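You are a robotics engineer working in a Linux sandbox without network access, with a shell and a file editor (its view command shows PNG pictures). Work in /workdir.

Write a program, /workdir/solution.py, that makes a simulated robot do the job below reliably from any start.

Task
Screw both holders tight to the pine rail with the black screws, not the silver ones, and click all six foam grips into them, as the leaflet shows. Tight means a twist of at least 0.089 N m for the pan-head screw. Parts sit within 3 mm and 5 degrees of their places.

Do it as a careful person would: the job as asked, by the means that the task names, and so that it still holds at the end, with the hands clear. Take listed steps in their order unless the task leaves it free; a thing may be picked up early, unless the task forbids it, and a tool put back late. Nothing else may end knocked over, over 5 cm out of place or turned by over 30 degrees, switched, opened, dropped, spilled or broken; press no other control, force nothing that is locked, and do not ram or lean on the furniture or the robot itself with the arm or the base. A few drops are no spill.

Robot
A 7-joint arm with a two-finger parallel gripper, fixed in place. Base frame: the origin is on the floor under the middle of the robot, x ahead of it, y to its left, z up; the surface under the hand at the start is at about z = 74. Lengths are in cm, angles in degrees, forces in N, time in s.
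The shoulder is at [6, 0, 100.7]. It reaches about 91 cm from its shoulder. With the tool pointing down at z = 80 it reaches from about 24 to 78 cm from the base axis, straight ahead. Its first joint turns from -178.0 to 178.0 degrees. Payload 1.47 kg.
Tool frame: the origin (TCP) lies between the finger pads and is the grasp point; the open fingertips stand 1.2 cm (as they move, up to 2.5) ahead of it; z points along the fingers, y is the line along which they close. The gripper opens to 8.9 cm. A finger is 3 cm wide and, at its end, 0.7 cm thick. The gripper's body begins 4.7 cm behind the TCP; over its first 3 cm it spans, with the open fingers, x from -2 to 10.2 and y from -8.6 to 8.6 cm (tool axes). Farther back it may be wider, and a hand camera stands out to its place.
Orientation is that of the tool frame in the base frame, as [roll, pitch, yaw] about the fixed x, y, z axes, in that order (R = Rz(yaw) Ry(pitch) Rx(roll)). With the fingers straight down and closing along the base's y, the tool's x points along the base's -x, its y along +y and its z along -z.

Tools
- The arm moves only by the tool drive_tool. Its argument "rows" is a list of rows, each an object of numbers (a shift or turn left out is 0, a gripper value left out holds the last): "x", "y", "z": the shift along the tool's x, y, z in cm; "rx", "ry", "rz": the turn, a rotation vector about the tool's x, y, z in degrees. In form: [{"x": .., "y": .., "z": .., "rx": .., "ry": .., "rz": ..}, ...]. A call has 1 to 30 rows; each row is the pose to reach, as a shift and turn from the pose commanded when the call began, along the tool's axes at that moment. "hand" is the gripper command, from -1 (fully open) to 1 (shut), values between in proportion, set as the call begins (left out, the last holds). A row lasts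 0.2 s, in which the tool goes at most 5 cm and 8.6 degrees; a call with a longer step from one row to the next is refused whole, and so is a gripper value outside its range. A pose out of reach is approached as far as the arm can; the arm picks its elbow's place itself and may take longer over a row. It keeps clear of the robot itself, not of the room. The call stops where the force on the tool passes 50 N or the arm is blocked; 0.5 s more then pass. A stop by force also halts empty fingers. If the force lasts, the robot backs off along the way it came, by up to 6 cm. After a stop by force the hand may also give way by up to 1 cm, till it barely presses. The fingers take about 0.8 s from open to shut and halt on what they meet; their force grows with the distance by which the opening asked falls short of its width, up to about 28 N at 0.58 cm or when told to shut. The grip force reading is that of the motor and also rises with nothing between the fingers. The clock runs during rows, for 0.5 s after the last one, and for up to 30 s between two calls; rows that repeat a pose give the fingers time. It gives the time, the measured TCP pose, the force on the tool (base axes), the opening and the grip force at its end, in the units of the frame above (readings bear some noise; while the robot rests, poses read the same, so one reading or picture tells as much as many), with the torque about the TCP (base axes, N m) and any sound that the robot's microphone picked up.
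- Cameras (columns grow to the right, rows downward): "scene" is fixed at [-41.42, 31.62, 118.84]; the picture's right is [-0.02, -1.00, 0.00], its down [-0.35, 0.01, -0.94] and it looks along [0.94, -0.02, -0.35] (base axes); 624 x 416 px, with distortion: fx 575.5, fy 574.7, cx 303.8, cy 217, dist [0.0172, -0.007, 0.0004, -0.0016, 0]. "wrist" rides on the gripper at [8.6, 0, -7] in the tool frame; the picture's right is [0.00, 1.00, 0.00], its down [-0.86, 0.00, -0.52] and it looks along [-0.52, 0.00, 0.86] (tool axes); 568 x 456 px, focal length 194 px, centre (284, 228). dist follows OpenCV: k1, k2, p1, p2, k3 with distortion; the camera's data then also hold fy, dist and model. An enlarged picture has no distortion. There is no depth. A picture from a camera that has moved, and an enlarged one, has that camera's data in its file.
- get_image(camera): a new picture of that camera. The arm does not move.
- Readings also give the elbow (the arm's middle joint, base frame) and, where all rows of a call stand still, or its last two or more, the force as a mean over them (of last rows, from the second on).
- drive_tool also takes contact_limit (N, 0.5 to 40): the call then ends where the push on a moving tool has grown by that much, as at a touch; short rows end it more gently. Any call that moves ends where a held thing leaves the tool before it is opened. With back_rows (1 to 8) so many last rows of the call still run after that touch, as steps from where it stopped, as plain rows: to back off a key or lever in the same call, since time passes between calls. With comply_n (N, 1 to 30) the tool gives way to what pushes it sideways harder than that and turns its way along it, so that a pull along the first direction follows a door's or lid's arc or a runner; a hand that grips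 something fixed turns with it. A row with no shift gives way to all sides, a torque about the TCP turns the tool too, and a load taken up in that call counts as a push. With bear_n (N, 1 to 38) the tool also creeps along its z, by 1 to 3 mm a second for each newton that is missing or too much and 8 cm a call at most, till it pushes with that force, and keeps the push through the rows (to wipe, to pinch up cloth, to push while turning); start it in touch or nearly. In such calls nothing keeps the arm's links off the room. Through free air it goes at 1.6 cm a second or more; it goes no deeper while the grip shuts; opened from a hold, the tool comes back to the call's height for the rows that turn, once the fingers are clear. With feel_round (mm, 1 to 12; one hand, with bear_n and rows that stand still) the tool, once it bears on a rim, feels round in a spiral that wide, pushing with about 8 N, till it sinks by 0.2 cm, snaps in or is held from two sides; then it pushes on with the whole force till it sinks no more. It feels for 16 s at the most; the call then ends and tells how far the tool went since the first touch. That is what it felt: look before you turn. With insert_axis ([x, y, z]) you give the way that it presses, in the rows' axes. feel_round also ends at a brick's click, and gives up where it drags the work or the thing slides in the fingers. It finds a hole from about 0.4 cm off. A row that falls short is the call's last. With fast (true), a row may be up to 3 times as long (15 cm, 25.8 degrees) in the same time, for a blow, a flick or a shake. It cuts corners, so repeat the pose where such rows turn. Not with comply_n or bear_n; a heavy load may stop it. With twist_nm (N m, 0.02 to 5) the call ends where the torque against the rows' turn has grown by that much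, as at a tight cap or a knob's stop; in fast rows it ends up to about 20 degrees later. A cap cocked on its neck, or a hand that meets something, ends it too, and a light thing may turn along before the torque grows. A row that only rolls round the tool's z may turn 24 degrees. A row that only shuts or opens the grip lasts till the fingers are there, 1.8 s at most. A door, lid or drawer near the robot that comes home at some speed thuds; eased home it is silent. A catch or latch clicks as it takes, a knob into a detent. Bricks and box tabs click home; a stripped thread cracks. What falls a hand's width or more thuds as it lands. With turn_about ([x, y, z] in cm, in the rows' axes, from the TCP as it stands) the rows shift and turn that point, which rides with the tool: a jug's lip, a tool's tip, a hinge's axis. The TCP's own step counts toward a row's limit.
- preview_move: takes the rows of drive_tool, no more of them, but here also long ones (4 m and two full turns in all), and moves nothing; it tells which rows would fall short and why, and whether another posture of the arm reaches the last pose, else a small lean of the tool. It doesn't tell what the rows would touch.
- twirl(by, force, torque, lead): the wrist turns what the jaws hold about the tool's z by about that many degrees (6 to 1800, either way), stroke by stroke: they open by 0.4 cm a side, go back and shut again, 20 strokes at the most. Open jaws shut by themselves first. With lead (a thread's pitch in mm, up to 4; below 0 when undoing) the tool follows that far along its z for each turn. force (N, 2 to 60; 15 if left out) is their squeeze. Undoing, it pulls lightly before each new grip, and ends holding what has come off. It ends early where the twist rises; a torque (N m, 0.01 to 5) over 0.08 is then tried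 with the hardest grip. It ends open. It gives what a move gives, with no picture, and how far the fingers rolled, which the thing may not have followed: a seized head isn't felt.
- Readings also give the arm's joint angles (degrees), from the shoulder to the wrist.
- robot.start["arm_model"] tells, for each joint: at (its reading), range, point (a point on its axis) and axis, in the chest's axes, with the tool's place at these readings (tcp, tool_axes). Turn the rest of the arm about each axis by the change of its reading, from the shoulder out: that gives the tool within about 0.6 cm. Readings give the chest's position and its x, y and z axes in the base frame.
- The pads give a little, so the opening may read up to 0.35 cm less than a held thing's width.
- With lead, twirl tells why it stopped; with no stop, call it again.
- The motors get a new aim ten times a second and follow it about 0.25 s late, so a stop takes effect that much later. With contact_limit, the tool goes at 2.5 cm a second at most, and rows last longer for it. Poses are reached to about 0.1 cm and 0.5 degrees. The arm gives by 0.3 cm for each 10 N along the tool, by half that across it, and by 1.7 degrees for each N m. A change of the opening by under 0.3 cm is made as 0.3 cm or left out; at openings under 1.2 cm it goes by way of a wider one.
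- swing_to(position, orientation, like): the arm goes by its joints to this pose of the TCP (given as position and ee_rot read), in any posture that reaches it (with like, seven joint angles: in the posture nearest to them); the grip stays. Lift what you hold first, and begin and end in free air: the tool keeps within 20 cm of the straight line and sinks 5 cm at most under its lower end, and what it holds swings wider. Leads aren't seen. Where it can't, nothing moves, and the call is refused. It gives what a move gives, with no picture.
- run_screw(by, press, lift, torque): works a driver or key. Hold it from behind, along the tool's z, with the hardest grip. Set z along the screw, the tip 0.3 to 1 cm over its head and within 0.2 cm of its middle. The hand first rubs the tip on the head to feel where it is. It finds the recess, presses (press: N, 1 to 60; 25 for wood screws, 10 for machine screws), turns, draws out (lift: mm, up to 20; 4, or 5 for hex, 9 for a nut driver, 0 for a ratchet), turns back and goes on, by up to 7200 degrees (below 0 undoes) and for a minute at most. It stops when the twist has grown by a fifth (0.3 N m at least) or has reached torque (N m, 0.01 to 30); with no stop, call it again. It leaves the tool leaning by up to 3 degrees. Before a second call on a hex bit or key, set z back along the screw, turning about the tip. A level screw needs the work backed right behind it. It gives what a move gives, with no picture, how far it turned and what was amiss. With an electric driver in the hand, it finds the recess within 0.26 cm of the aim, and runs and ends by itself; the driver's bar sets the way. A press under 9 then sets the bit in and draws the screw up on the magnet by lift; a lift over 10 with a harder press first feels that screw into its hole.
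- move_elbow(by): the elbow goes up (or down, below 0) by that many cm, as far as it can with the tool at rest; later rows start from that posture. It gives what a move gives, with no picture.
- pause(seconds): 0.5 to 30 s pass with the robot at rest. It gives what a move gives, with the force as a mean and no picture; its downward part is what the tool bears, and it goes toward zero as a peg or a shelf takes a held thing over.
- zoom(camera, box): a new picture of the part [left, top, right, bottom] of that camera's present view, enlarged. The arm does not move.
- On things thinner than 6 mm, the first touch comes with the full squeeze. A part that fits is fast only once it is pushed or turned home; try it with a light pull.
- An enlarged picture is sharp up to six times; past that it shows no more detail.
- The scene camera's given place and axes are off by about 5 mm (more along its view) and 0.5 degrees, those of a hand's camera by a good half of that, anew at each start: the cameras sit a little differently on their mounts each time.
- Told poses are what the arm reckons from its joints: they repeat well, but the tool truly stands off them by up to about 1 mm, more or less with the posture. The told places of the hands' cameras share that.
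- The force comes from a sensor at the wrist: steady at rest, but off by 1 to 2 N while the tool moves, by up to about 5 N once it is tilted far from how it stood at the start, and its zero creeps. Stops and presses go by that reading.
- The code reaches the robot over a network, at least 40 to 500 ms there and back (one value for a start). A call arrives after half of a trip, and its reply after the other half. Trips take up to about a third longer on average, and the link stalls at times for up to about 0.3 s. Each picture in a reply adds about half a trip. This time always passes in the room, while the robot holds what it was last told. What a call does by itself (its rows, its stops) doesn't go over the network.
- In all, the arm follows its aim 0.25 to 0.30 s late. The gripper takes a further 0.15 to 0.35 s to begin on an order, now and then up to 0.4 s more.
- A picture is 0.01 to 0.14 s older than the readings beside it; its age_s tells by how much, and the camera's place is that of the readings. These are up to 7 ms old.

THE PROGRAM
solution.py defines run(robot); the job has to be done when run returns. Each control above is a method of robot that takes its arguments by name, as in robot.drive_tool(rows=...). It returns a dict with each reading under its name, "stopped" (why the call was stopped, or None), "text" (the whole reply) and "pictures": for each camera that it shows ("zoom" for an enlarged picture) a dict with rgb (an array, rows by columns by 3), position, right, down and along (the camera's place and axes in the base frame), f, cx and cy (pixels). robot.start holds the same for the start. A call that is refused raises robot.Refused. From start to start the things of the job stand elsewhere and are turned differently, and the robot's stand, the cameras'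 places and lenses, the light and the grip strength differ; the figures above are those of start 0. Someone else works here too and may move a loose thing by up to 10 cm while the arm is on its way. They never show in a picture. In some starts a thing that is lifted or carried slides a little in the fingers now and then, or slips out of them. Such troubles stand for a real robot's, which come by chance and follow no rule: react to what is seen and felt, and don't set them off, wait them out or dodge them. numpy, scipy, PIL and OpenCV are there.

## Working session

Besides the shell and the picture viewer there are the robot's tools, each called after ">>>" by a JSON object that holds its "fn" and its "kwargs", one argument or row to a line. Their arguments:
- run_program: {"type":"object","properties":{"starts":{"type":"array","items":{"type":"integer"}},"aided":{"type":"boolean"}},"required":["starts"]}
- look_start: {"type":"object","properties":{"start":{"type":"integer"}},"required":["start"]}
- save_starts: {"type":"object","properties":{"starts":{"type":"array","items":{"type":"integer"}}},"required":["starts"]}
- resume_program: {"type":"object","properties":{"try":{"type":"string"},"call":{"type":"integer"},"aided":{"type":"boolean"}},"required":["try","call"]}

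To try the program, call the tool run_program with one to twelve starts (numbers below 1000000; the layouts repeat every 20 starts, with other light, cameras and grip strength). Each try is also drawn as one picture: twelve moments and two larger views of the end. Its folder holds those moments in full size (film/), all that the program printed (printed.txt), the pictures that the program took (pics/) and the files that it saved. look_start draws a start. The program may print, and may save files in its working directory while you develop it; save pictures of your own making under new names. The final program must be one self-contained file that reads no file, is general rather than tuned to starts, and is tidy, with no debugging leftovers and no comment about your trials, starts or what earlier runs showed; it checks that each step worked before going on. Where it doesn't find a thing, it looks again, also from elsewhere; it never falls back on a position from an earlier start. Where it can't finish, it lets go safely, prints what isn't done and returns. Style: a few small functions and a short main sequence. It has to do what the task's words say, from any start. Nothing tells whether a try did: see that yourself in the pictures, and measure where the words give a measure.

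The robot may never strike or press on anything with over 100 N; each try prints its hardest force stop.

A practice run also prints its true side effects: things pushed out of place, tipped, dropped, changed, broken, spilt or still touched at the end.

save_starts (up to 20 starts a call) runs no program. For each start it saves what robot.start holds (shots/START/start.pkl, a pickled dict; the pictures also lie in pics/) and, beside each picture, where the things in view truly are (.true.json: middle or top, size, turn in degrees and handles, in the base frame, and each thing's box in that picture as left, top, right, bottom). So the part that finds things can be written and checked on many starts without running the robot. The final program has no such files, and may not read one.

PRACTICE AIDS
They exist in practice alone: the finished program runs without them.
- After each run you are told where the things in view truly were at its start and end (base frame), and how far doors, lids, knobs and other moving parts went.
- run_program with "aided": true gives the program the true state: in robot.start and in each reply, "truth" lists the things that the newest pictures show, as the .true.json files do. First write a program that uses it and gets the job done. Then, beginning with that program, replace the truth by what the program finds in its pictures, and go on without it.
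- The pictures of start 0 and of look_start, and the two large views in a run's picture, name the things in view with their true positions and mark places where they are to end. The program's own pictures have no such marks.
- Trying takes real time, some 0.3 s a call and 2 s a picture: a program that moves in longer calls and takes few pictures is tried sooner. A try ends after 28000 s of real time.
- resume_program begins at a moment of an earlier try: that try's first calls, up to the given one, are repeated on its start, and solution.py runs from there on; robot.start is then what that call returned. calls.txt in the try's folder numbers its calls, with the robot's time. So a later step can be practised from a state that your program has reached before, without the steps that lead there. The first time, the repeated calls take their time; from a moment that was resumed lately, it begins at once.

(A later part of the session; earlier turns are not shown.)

>>> {"fn": "run_program", "kwargs": {
  "starts": [24,28,29,35,36,23,26,32],
  "aided": true
}}

```text
start 24: the program ran to its end; ended at 1668 s after 834 calls; force stops 0; side effects: none; picture: runs/062_start24/film.png
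truly, at the start (base frame, cm): three-slot holder middle [45.2, 50.8, 77.0], turned -39.0 degrees; three-slot holder middle [56.0, 12.2, 77.0], turned 134.0 degrees; foam grip middle [13.8, 38.1, 75.3], turned 145.0 degrees; foam grip middle [15.1, 56.2, 75.3], turned 1.0 degrees; foam grip middle [21.0, 73.1, 75.3], turned -23.0 degrees; foam grip middle [35.8, 67.3, 75.3], turned 158.0 degrees; foam grip middle [3.4, 67.4, 75.3], turned 122.0 degrees; foam grip middle [16.1, 45.0, 75.3], turned -165.0 degrees; pan-head screw middle [43.9, 14.3, 74.3], turned 154.0 degrees; pan-head screw middle [40.0, 11.6, 74.3], turned -97.0 degrees; pan-head screw middle [61.7, -13.6, 74.3], turned -76.0 degrees; rack top rail middle [45.5, 35.1, 75.9], turned -45.0 degrees; leaflet middle [64.5, 56.6, 87.3], turned -41.0 degrees; electric cross screwdriver middle [78.4, 22.5, 89.9], turned -69.0 degrees; way bar (green end pushed in: it drives in; red: o middle [77.9, 22.3, 84.8], slid to 0.5 (shut -0.5, open 0.5)
truly, at the end (base frame, cm): three-slot holder middle [37.3, 43.2, 80.5], turned -45.0 degrees; three-slot holder middle [53.5, 26.9, 80.5], turned 135.0 degrees; foam grip middle [37.3, 43.2, 81.2], turned 135.0 degrees; foam grip middle [49.8, 30.6, 81.2], turned -45.0 degrees; foam grip middle [53.5, 26.9, 81.2], turned -45.0 degrees; foam grip middle [41.0, 39.5, 81.2], turned 135.0 degrees; foam grip middle [57.2, 23.2, 81.2], turned -45.0 degrees; foam grip middle [33.6, 46.9, 81.2], turned 135.0 degrees; pan-head screw middle [47.0, 33.5, 77.4], turned 97.0 degrees; pan-head screw middle [43.8, 36.6, 77.4], turned -120.0 degrees; pan-head screw middle [60.1, 20.4, 77.4], turned -71.0 degrees; rack top rail middle [45.4, 35.1, 75.9], turned -45.0 degrees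; screw block middle [58.5, 0.8, 75.1], turned -45.0 degrees; electric cross screwdriver middle [78.3, 22.5, 89.9], turned -68.0 degrees; boxed screw middle [9.1, 48.4, 74.7], turned -147.0 degrees; leaflet middle [64.5, 56.6, 87.3], turned -41.0 degrees
truly, parts that move: way bar (green end pushed in: it drives in; red: o slides from -5 (shut) to 5 (open) mm: 5 at the start, 5 to 5 on the way, 5 at the end; electric cross screwdriver shaft turns from 0 (shut) to 360 (open) degrees: 0 at the start, -9074.1 to 0 on the way, -9074.1 at the end
Trouble: a holder has been moved.

start 28: the program ran to its end; ended at 1716 s after 975 calls; force stops 0; side effects: none; picture: runs/062_start28/film.png
truly, at the start (base frame, cm): three-slot holder middle [41.2, 12.7, 77.0], turned 91.0 degrees; three-slot holder middle [43.6, -21.0, 77.0], turned -96.0 degrees; foam grip middle [56.5, 29.7, 75.3], turned 43.0 degrees; foam grip middle [47.0, 39.9, 75.3], turned -109.0 degrees; foam grip middle [55.4, 36.4, 75.3], turned -12.0 degrees; foam grip middle [64.8, 38.7, 75.3], turned -175.0 degrees; foam grip middle [68.2, 29.0, 75.3], turned -33.0 degrees; foam grip middle [66.7, -6.1, 75.3], turned 9.0 degrees; pan-head screw middle [46.4, -45.2, 74.3], turned -167.0 degrees; pan-head screw middle [48.4, -38.6, 74.3], turned -156.0 degrees; rack top rail middle [57.0, -7.3, 75.9], turned -90.0 degrees; electric cross screwdriver middle [57.6, -42.8, 89.9], turned -66.0 degrees; way bar (green end pushed in: it drives in; red: o middle [57.2, -43.0, 84.8], slid to 0.5 (shut -0.5, open 0.5); screw block middle [42.0, -40.8, 75.1], turned -90.0 degrees; electric cross screwdriver shaft middle [57.7, -42.8, 79.5], turned to 0.0 degrees (shut 0.0, open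 360.0); tool block middle [57.7, -42.8, 77.5], turned -66.0 degrees
truly, at the end (base frame, cm): three-slot holder middle [56.9, 4.1, 80.5], turned 90.0 degrees; three-slot holder middle [56.9, -18.8, 80.5], turned -90.0 degrees; foam grip middle [56.9, 4.1, 81.2], turned -90.0 degrees; foam grip middle [56.9, -18.8, 81.2], turned -91.0 degrees; foam grip middle [56.9, -13.6, 81.2], turned -90.0 degrees; foam grip middle [56.9, -24.0, 81.2], turned -90.0 degrees; foam grip middle [56.9, -1.1, 81.2], turned -90.0 degrees; foam grip middle [56.9, 9.3, 81.2], turned 90.0 degrees; pan-head screw middle [56.9, -5.2, 77.4], turned 73.0 degrees; pan-head screw middle [56.9, -28.2, 77.4], turned 179.0 degrees; pan-head screw middle [56.9, -9.6, 77.4], turned 58.0 degrees; rack top rail middle [56.9, -7.4, 75.9], turned -90.0 degrees; electric cross screwdriver middle [57.6, -43.1, 89.9], turned -66.0 degrees; way bar (green end pushed in: it drives in; red: o middle [57.3, -43.4, 84.8], slid to 0.5 (shut -0.5, open 0.5); screw block middle [42.0, -40.8, 75.1], turned -90.0 degrees; leaflet middle [84.0, -1.4, 87.3], turned -92.0 degrees
truly, parts that move: way bar (green end pushed in: it drives in; red: o slides from -5 (shut) to 5 (open) mm: 5 at the start, 5 to 5 on the way, 5 at the end; electric cross screwdriver shaft turns from 0 (shut) to 360 (open) degrees: 0 at the start, -9029.7 to 0 on the way, -9029.7 at the end
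Trouble: the screw is not in the fingers as it should be.
Trouble: a foam grip has been moved.

start 29: the program ran to its end; ended at 874 s after 679 calls; force stops 0; side effects: none; picture: runs/062_start29/film.png
truly, at the start (base frame, cm): three-slot holder middle [21.8, 35.4, 77.0], turned 120.0 degrees; three-slot holder middle [53.0, 2.9, 77.0], turned -33.0 degrees; foam grip middle [18.8, 55.4, 75.3], turned -64.0 degrees; foam grip middle [19.3, 68.5, 75.3], turned 152.0 degrees; foam grip middle [27.0, 81.7, 75.3], turned -75.0 degrees; foam grip middle [31.5, 76.1, 75.3], turned -17.0 degrees; foam grip middle [12.9, 62.9, 75.3], turned -56.0 degrees; foam grip middle [8.2, 68.7, 75.3], turned 26.0 degrees; pan-head screw middle [43.3, 27.8, 74.3], turned 177.0 degrees; pan-head screw middle [42.4, 21.6, 74.3], turned -77.0 degrees; rack top rail middle [45.5, 42.2, 75.9], turned -45.0 degrees; boxed screw middle [9.1, 55.5, 74.7], turned -147.0 degrees; leaflet middle [55.0, 61.2, 87.3], turned -45.0 degrees; boxed screw middle [7.2, 53.6, 74.7], turned 85.0 degrees; screw carton middle [6.6, 55.6, 74.8], turned -41.0 degrees; boxed screw middle [6.0, 57.9, 74.7], turned -88.0 degrees
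truly, at the end (base frame, cm): three-slot holder middle [37.4, 50.3, 80.5], turned 135.0 degrees; three-slot holder middle [53.7, 33.9, 80.5], turned -45.0 degrees; foam grip middle [18.8, 55.4, 75.3], turned -64.0 degrees; foam grip middle [19.3, 68.5, 75.3], turned 152.0 degrees; foam grip middle [27.0, 81.7, 75.3], turned -75.0 degrees; foam grip middle [31.5, 76.1, 75.3], turned -17.0 degrees; foam grip middle [12.9, 62.9, 75.3], turned -56.0 degrees; foam grip middle [8.2, 68.7, 75.3], turned 26.0 degrees; pan-head screw middle [35.7, 32.3, 74.3], turned 14.0 degrees; pan-head screw middle [71.4, 1.4, 74.3], turned -53.0 degrees; pan-head screw middle [30.8, 56.8, 78.5], turned 151.0 degrees; pan-head screw middle [43.9, 43.7, 77.4], turned 99.0 degrees; rack top rail middle [45.5, 42.1, 75.9], turned -45.0 degrees; leaflet middle [55.0, 61.2, 87.3], turned -45.0 degrees; electric cross screwdriver middle [72.9, 20.1, 89.9], turned -22.0 degrees; way bar (green end pushed in: it drives in; red: o middle [72.8, 19.7, 84.8], slid to 0.5 (shut -0.5, open 0.5)
truly, parts that move: way bar (green end pushed in: it drives in; red: o slides from -5 (shut) to 5 (open) mm: 5 at the start, 5 to 5 on the way, 5 at the end; electric cross screwdriver shaft turns from 0 (shut) to 360 (open) degrees: 0 at the start, 0 to 0 on the way, 0 at the end
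Trouble: the screw is not in the fingers as it should be.
Trouble: the screw does not sink into its place.
Trouble: the arm fell short.
Not done: start screw 0 9.3

start 35: the program ran to its end; ended at 2313 s after 1381 calls; force stops 0; side effects: none; picture: runs/062_start35/film.png
truly, at the start (base frame, cm): three-slot holder middle [36.9, 33.7, 77.0], turned 117.0 degrees; three-slot holder middle [50.8, 13.6, 77.0], turned -53.0 degrees; foam grip middle [26.7, 53.8, 75.3], turned 101.0 degrees; foam grip middle [16.3, 50.0, 75.3], turned -160.0 degrees; foam grip middle [51.7, 59.7, 75.3], turned 142.0 degrees; foam grip middle [35.0, 21.7, 75.3], turned 151.0 degrees; foam grip middle [39.7, 56.5, 75.3], turned 87.0 degrees; foam grip middle [58.1, 45.9, 75.3], turned 72.0 degrees; pan-head screw middle [58.7, -1.6, 74.3], turned 117.0 degrees; pan-head screw middle [63.8, -9.6, 74.3], turned -124.0 degrees; boxed screw middle [21.4, 39.4, 74.7], turned 85.0 degrees; boxed screw middle [23.3, 41.4, 74.7], turned -147.0 degrees; screw carton middle [20.7, 41.5, 74.8], turned -41.0 degrees; boxed screw middle [18.5, 42.0, 74.7], turned -102.0 degrees; boxed screw middle [20.2, 43.7, 74.7], turned -88.0 degrees; rack top rail middle [59.6, 28.1, 75.9], turned -45.0 degrees
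truly, at the end (base frame, cm): three-slot holder middle [51.5, 36.0, 80.5], turned 135.0 degrees; three-slot holder middle [67.8, 19.8, 80.5], turned -45.0 degrees; foam grip middle [67.8, 19.8, 81.2], turned 135.0 degrees; foam grip middle [71.5, 16.1, 81.2], turned 135.0 degrees; foam grip middle [55.2, 32.4, 81.2], turned 134.0 degrees; foam grip middle [51.5, 36.0, 81.2], turned 135.0 degrees; foam grip middle [64.1, 23.5, 81.2], turned 136.0 degrees; foam grip middle [47.8, 39.7, 81.2], turned 135.0 degrees; pan-head screw middle [61.2, 26.4, 77.4], turned 130.0 degrees; pan-head screw middle [74.3, 13.2, 77.4], turned -124.0 degrees; pan-head screw middle [58.1, 29.5, 77.4], turned -105.0 degrees; rack top rail middle [59.6, 28.0, 75.9], turned -45.0 degrees; electric cross screwdriver middle [80.1, -1.6, 89.9], turned -31.0 degrees; way bar (green end pushed in: it drives in; red: o middle [80.0, -2.1, 84.8], slid to 0.5 (shut -0.5, open 0.5); electric cross screwdriver shaft middle [80.3, -1.8, 79.5], turned to -8983.7 degrees (shut 0.0, open 360.0); screw block middle [72.7, -6.2, 75.1], turned -45.0 degrees
truly, parts that move: way bar (green end pushed in: it drives in; red: o slides from -5 (shut) to 5 (open) mm: 5 at the start, 5 to 5 on the way, 5 at the end; electric cross screwdriver shaft turns from 0 (shut) to 360 (open) degrees: 0 at the start, -8983.7 to 0 on the way, -8983.7 at the end
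Trouble: the holder has shifted in the fingers.
Trouble: the bit sticks.
Trouble: the screwdriver does not sink into its place.
Trouble: the bit sticks.
Trouble: the foam grip is not in the fingers as it should be.

start 36: the program ran to its end; ended at 1395 s after 804 calls; force stops 0; side effects: none; picture: runs/062_start36/film.png
truly, at the start (base frame, cm): three-slot holder middle [40.9, 15.6, 77.0], turned 0.0 degrees; three-slot holder middle [54.6, -0.4, 77.0], turned 160.0 degrees; foam grip middle [35.7, 28.6, 75.3], turned 13.0 degrees; foam grip middle [36.8, 59.0, 75.3], turned -72.0 degrees; foam grip middle [38.0, 49.3, 75.3], turned 11.0 degrees; foam grip middle [45.0, 52.2, 75.3], turned 22.0 degrees; foam grip middle [55.3, 46.2, 75.3], turned -53.0 degrees; foam grip middle [18.6, 50.7, 75.3], turned 53.0 degrees; pan-head screw middle [69.9, -19.2, 74.3], turned -89.0 degrees; pan-head screw middle [69.6, -2.7, 74.3], turned -18.0 degrees; pan-head screw middle [87.0, -8.8, 74.3], turned -64.0 degrees; pan-head screw middle [64.0, -12.2, 74.3], turned -39.0 degrees; boxed screw middle [23.3, 34.3, 74.7], turned -147.0 degrees; boxed screw middle [21.4, 32.4, 74.7], turned 85.0 degrees; boxed screw middle [20.2, 36.6, 74.7], turned -88.0 degrees; screw carton middle [20.7, 34.4, 74.8], turned -41.0 degrees
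truly, at the end (base frame, cm): three-slot holder middle [51.4, 29.0, 80.5], turned -45.0 degrees; three-slot holder middle [67.7, 12.7, 80.5], turned 135.0 degrees; foam grip middle [47.7, 32.7, 81.2], turned 135.0 degrees; foam grip middle [67.7, 12.7, 81.2], turned 135.0 degrees; foam grip middle [64.0, 16.4, 81.2], turned 135.0 degrees; foam grip middle [55.1, 25.4, 81.2], turned -45.0 degrees; foam grip middle [51.4, 29.0, 81.2], turned -45.0 degrees; foam grip middle [71.4, 9.0, 81.2], turned 135.0 degrees; pan-head screw middle [74.3, 6.2, 77.4], turned -143.0 degrees; pan-head screw middle [61.1, 19.4, 77.4], turned 103.0 degrees; pan-head screw middle [58.0, 22.5, 77.4], turned -120.0 degrees; rack top rail middle [59.6, 20.9, 75.9], turned -45.0 degrees; leaflet middle [79.9, 30.9, 87.3], turned -49.0 degrees; screw block middle [72.7, -13.3, 75.1], turned -45.0 degrees; boxed screw middle [23.3, 34.3, 74.7], turned -147.0 degrees; boxed screw middle [21.4, 32.4, 74.7], turned 85.0 degrees
truly, parts that move: way bar (green end pushed in: it drives in; red: o slides from -5 (shut) to 5 (open) mm: 5 at the start, 5 to 5 on the way, 5 at the end; electric cross screwdriver shaft turns from 0 (shut) to 360 (open) degrees: 0 at the start, -9073.6 to 0 on the way, -9073.6 at the end

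start 23: the program ran to its end; ended at 1525 s after 868 calls; force stops 0; side effects: none; picture: runs/062_start23/film.png
truly, at the start (base frame, cm): three-slot holder middle [25.5, 46.1, 77.0], turned -40.0 degrees; three-slot holder middle [40.5, 24.8, 77.0], turned -50.0 degrees; foam grip middle [21.5, 63.9, 75.3], turned -144.0 degrees; foam grip middle [14.2, 68.7, 75.3], turned 173.0 degrees; foam grip middle [45.9, 63.1, 75.3], turned 40.0 degrees; foam grip middle [44.4, 70.5, 75.3], turned -167.0 degrees; foam grip middle [18.2, 42.0, 75.3], turned -41.0 degrees; foam grip middle [25.1, 36.4, 75.3], turned 52.0 degrees; pan-head screw middle [61.1, -3.5, 74.3], turned -72.0 degrees; pan-head screw middle [33.9, 20.3, 74.3], turned -174.0 degrees; electric cross screwdriver middle [74.4, 23.0, 89.9], turned -19.0 degrees; rack top rail middle [45.5, 42.2, 75.9], turned -45.0 degrees; screw block middle [58.5, 7.9, 75.1], turned -45.0 degrees; way bar (green end pushed in: it drives in; red: o middle [74.2, 22.5, 84.8], slid to 0.5 (shut -0.5, open 0.5); electric cross screwdriver shaft middle [74.4, 23.0, 79.5], turned to 0.0 degrees (shut 0.0, open 360.0); tool block middle [74.4, 23.1, 77.5], turned -19.0 degrees
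truly, at the end (base frame, cm): three-slot holder middle [37.2, 50.3, 80.5], turned -45.0 degrees; three-slot holder middle [53.6, 34.1, 80.5], turned -45.0 degrees; foam grip middle [53.6, 34.1, 81.2], turned -45.0 degrees; foam grip middle [57.3, 30.4, 81.2], turned -45.0 degrees; foam grip middle [33.5, 54.0, 81.2], turned 135.0 degrees; foam grip middle [49.9, 37.8, 81.2], turned -45.0 degrees; foam grip middle [40.9, 46.6, 81.2], turned -45.0 degrees; foam grip middle [37.2, 50.3, 81.2], turned 136.0 degrees; pan-head screw middle [60.1, 27.5, 77.4], turned -83.0 degrees; pan-head screw middle [47.0, 40.6, 77.4], turned 127.0 degrees; pan-head screw middle [30.7, 56.9, 77.4], turned 108.0 degrees; pan-head screw middle [43.8, 43.7, 77.4], turned -88.0 degrees; rack top rail middle [45.4, 42.2, 75.9], turned -45.0 degrees; electric cross screwdriver middle [74.6, 23.1, 89.9], turned -20.0 degrees; leaflet middle [70.2, 52.4, 87.3], turned -44.0 degrees; screw block middle [58.5, 7.9, 75.1], turned -45.0 degrees
truly, parts that move: way bar (green end pushed in: it drives in; red: o slides from -5 (shut) to 5 (open) mm: 5 at the start, 5 to 5 on the way, 5 at the end; electric cross screwdriver shaft turns from 0 (shut) to 360 (open) degrees: 0 at the start, -8976.1 to 0 on the way, -8976.1 at the end

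start 26: the program ran to its end; ended at 1698 s after 915 calls; force stops 0; side effects: none; picture: runs/062_start26/film.png
truly, at the start (base frame, cm): three-slot holder middle [27.6, 30.6, 77.0], turned -43.0 degrees; three-slot holder middle [48.3, 11.6, 77.0], turned -43.0 degrees; foam grip middle [24.7, 71.6, 75.3], turned -5.0 degrees; foam grip middle [29.8, 53.8, 75.3], turned -174.0 degrees; foam grip middle [19.0, 50.4, 75.3], turned -108.0 degrees; foam grip middle [58.3, 63.3, 75.3], turned -128.0 degrees; foam grip middle [5.4, 46.3, 75.3], turned -19.0 degrees; foam grip middle [39.9, 27.2, 75.3], turned -47.0 degrees; pan-head screw middle [59.4, 1.4, 74.3], turned -158.0 degrees; pan-head screw middle [35.7, 10.6, 74.3], turned -31.0 degrees; pan-head screw middle [42.3, 5.8, 74.3], turned 113.0 degrees; pan-head screw middle [56.1, -1.5, 74.3], turned 146.0 degrees; rack top rail middle [52.5, 28.1, 75.9], turned -45.0 degrees; electric cross screwdriver middle [77.5, 2.2, 89.9], turned -49.0 degrees; screw block middle [65.6, -6.2, 75.1], turned -45.0 degrees; way bar (green end pushed in: it drives in; red: o middle [77.1, 1.9, 84.8], slid to 0.5 (shut -0.5, open 0.5)
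truly, at the end (base frame, cm): three-slot holder middle [44.3, 36.1, 80.5], turned -45.0 degrees; three-slot holder middle [60.6, 19.8, 80.5], turned -45.0 degrees; foam grip middle [64.3, 16.2, 81.2], turned 135.0 degrees; foam grip middle [44.3, 36.1, 81.2], turned -45.0 degrees; foam grip middle [56.9, 23.5, 81.2], turned -46.0 degrees; foam grip middle [48.0, 32.4, 81.2], turned -45.0 degrees; foam grip middle [60.6, 19.8, 81.2], turned -45.0 degrees; foam grip middle [40.7, 39.8, 81.2], turned 135.0 degrees; pan-head screw middle [54.0, 26.5, 77.4], turned 136.0 degrees; pan-head screw middle [50.9, 29.6, 77.4], turned -91.0 degrees; pan-head screw middle [67.2, 13.3, 77.4], turned -102.0 degrees; rack top rail middle [52.4, 28.0, 75.9], turned -45.0 degrees; electric cross screwdriver middle [78.0, 2.4, 89.9], turned -48.0 degrees; way bar (green end pushed in: it drives in; red: o middle [77.5, 2.1, 84.8], slid to 0.5 (shut -0.5, open 0.5); leaflet middle [75.5, 41.6, 87.3], turned -48.0 degrees; screw block middle [65.6, -6.2, 75.1], turned -45.0 degrees
truly, parts that move: way bar (green end pushed in: it drives in; red: o slides from -5 (shut) to 5 (open) mm: 5 at the start, 5 to 5 on the way, 5 at the end; electric cross screwdriver shaft turns from 0 (shut) to 360 (open) degrees: 0 at the start, -9095.7 to 0 on the way, -9095.7 at the end
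Trouble: a holder has been moved.

start 32: the program ran to its end; ended at 2640 s after 1772 calls; force stops 0; side effects: none; picture: runs/062_start32/film.png
truly, at the start (base frame, cm): three-slot holder middle [33.5, 29.8, 77.0], turned 64.0 degrees; three-slot holder middle [43.5, 20.1, 77.0], turned -147.0 degrees; foam grip middle [17.5, 65.0, 75.3], turned -100.0 degrees; foam grip middle [18.6, 37.7, 75.3], turned -66.0 degrees; foam grip middle [27.5, 46.1, 75.3], turned -49.0 degrees; foam grip middle [45.1, 57.0, 75.3], turned 72.0 degrees; foam grip middle [16.6, 45.7, 75.3], turned -115.0 degrees; foam grip middle [20.3, 78.7, 75.3], turned -137.0 degrees; rack top rail middle [49.0, 38.7, 75.9], turned -45.0 degrees; boxed screw middle [12.7, 52.0, 74.7], turned -147.0 degrees; boxed screw middle [10.8, 50.0, 74.7], turned 85.0 degrees; screw carton middle [10.1, 52.1, 74.8], turned -41.0 degrees; boxed screw middle [9.5, 54.3, 74.7], turned -88.0 degrees; boxed screw middle [7.9, 52.6, 74.7], turned -102.0 degrees
truly, at the end (base frame, cm): three-slot holder middle [40.8, 46.7, 80.5], turned 135.0 degrees; three-slot holder middle [57.1, 30.5, 80.5], turned -45.0 degrees; foam grip middle [57.1, 30.5, 81.2], turned -45.0 degrees; foam grip middle [44.5, 43.1, 81.2], turned -44.0 degrees; foam grip middle [40.8, 46.7, 81.2], turned 135.0 degrees; foam grip middle [37.1, 50.4, 81.2], turned 135.0 degrees; foam grip middle [53.4, 34.2, 81.2], turned -45.0 degrees; foam grip middle [60.8, 26.8, 81.2], turned -45.0 degrees; pan-head screw middle [63.7, 23.9, 77.4], turned -149.0 degrees; pan-head screw middle [50.5, 37.1, 77.4], turned 37.0 degrees; pan-head screw middle [47.4, 40.2, 77.4], turned -117.0 degrees; rack top rail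 middle [49.0, 38.6, 75.9], turned -45.0 degrees; electric cross screwdriver middle [74.7, 14.2, 89.9], turned -53.0 degrees; way bar (green end pushed in: it drives in; red: o middle [74.3, 13.8, 84.8], slid to 0.5 (shut -0.5, open 0.5); screw block middle [62.1, 4.4, 75.1], turned -45.0 degrees; electric cross screwdriver shaft middle [74.7, 14.1, 79.5], turned to -20879.7 degrees (shut 0.0, open 360.0)
truly, parts that move: way bar (green end pushed in: it drives in; red: o slides from -5 (shut) to 5 (open) mm: 5 at the start, 5 to 5 on the way, 5 at the end; electric cross screwdriver shaft turns from 0 (shut) to 360 (open) degrees: 0 at the start, -20879.7 to 0 on the way, -20879.7 at the end
Trouble: the holder has shifted in the fingers.
    325 STOPPED stopped in row 12: the held thing left the tool; the commanded pose is now the measured one
Trouble: stopped in row 12: the held thing left the tool; the commanded pose is now the measured one.
Trouble: the screwdriver has shifted in the fingers.
Trouble: the screwdriver does not sink into its place.
Trouble: the bit sticks.
  !! not tight
Trouble: the screwdriver does not sink into its place.
Trouble: the bit sticks.
    1553 STOPPED stopped in row 9: the held thing left the tool; the commanded pose is now the measured one
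Trouble: stopped in row 9: the held thing left the tool; the commanded pose is now the measured one.
```

```bash
cd /workdir; grep -v scores runs/062_start29/log.txt | sed -n '/STAGE start_screw 0 -9.3/,$p' | awk '!/^  home/ || /home (0|1|15) /' | head -42 | cut -c1-150
```

```text
STAGE start_screw 0 -9.3 call 218 time 302.3 cpu 11
  fit 228 screw 2 0.85 [-0.06  0.11  0.07] [ 1. -0. -0.] err [-0.07 -0.02  0.1 ] tilt 81
  take screw -1.6 0 0.9 2.5 [ 0. -0. -1.]
  fit 231 screw 1 0.81 [0.   0.   0.02] [ 1. -0. -0.] err [-0.08  0.    0.1 ] tilt 81
  lowered -0.12
  fit 250 screw 2 0.66 [0.06 0.01 0.03] [-1. -0.  0.] err [-0.04 -0.07  0.04] tilt 81
  fit 250 screw 2 0.72 [-0. -0.  0.] [0. 0. 8.] err [-0.04 -0.07  0.05] tilt 81
  fit 254 screw 1 0.9 [-0.   -0.03  0.  ] [-0.  0.  0.] err [-0.04 -0.04  0.04] tilt 81
  lowered 0.05
  fit 262 screw H 0.66 [-0.01  0.    0.12] [1. 1. 0.] err [ 0.05 -0.01 -0.  ] tilt 1
  fit 263 holder 1 0.9 [-0.11 -0.01  0.  ] [ 0.  0. -0.] err [ 0.11 -0.13 -0.02] tilt 0
  home 0 [-0.31 -0.1 ] -0.06
Trouble: the screw is not in the fingers as it should be.
survey 306 leafle -7,10; screwd 35,4; holder ; foam g -41,15 -37,0 -45,-8 -34,14 -38,-8 -28,-10; screw 48,-10 21,-13 15,26;
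  fit 313 screw 2 0.69 [-0.23  0.06 -1.35] [-171.   -0.   27.] err [-0.05 -0.02  0.05] tilt 81
  fit 313 screw 2 0.76 [-0.02 -0.01  0.01] [ -0.   0. -11.] err [-0.06 -0.02  0.07] tilt 81
  fit 317 screw 1 0.93 [0.   0.01 0.01] [-0.  0.  0.] err [-0.06 -0.03  0.05] tilt 81
  lowered 0.02
  fit 325 screw H 0.72 [-0.01  0.01 -0.01] [-1.  1. -0.] err [ 0.03 -0.09  0.07] tilt 2
  fit 326 holder 1 0.91 [-0.11  0.04  0.  ] [ 0.  0. -0.] err [ 0.01 -0.1  -0.02] tilt 0
  home 0 [0.06 0.04] 0.64
  home 1 [0.08 0.05] 0.57
  home 15 [-0.21  0.12] 0.86
Trouble: the screw does not sink into its place.
survey 427 leafle -7,10; screwd 35,4; holder ; foam g -41,15 -37,0 -45,-8 -34,14 -38,-8 -28,-10; screw 48,-10 1,-14 15,23;
  fit 437 screw 2 0.79 [-0.28 -0.12 -1.32] [-176.    0.   28.] err [-0.05 -0.04  0.1 ] tilt 81
  fit 441 screw 1 0.95 [ 0.   -0.02  0.03] [ 0. -0. -0.] err [-0.09 -0.01  0.1 ] tilt 81
  lowered -0.0
  fit 449 screw H 0.75 [-0.01  0.02  0.02] [0. 1. 0.] err [ 0.02 -0.09  0.1 ] tilt 1
  fit 450 holder 1 0.82 [ 0.04 -0.08  0.  ] [ 0.  0. -0.] err [-0.03 -0.16 -0.02] tilt 0
  home 0 [0.01 0.07] 0.83
  home 1 [0.12 0.02] 0.88
  home 15 [-0.17  0.13] 0.94
Trouble: the screw does not sink into its place.
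survey 541 leafle -7,10; screwd 35,4; holder ; foam g -41,15 -37,0 -45,-8 -34,14 -38,-8 -28,-10; screw 48,-10 1,-14 15,26;
  fit 551 screw 2 0.97 [-0.23 -0.11 -1.26] [-177.    0.   28.] err [ 0.03 -0.02  0.06] tilt 81
  fit 555 screw 1 0.91 [ 0.   -0.02  0.03] [-0. -0.  0.] err [0.   0.   0.06] tilt 81
  lowered 0.02
  fit 562 screw H 0.69 [-0.    0.02  0.03] [ 1. -0. -0.] err [ 0.05 -0.02  0.01] tilt 4
  fit 563 holder 1 0.88 [-0.05  0.02  0.  ] [ 0.  0. -0.] err [ 0.09 -0.11 -0.02] tilt 0
  home 0 [0.1  0.01] 0.78
  home 1 [ 0.03 -0.08] 0.75
```

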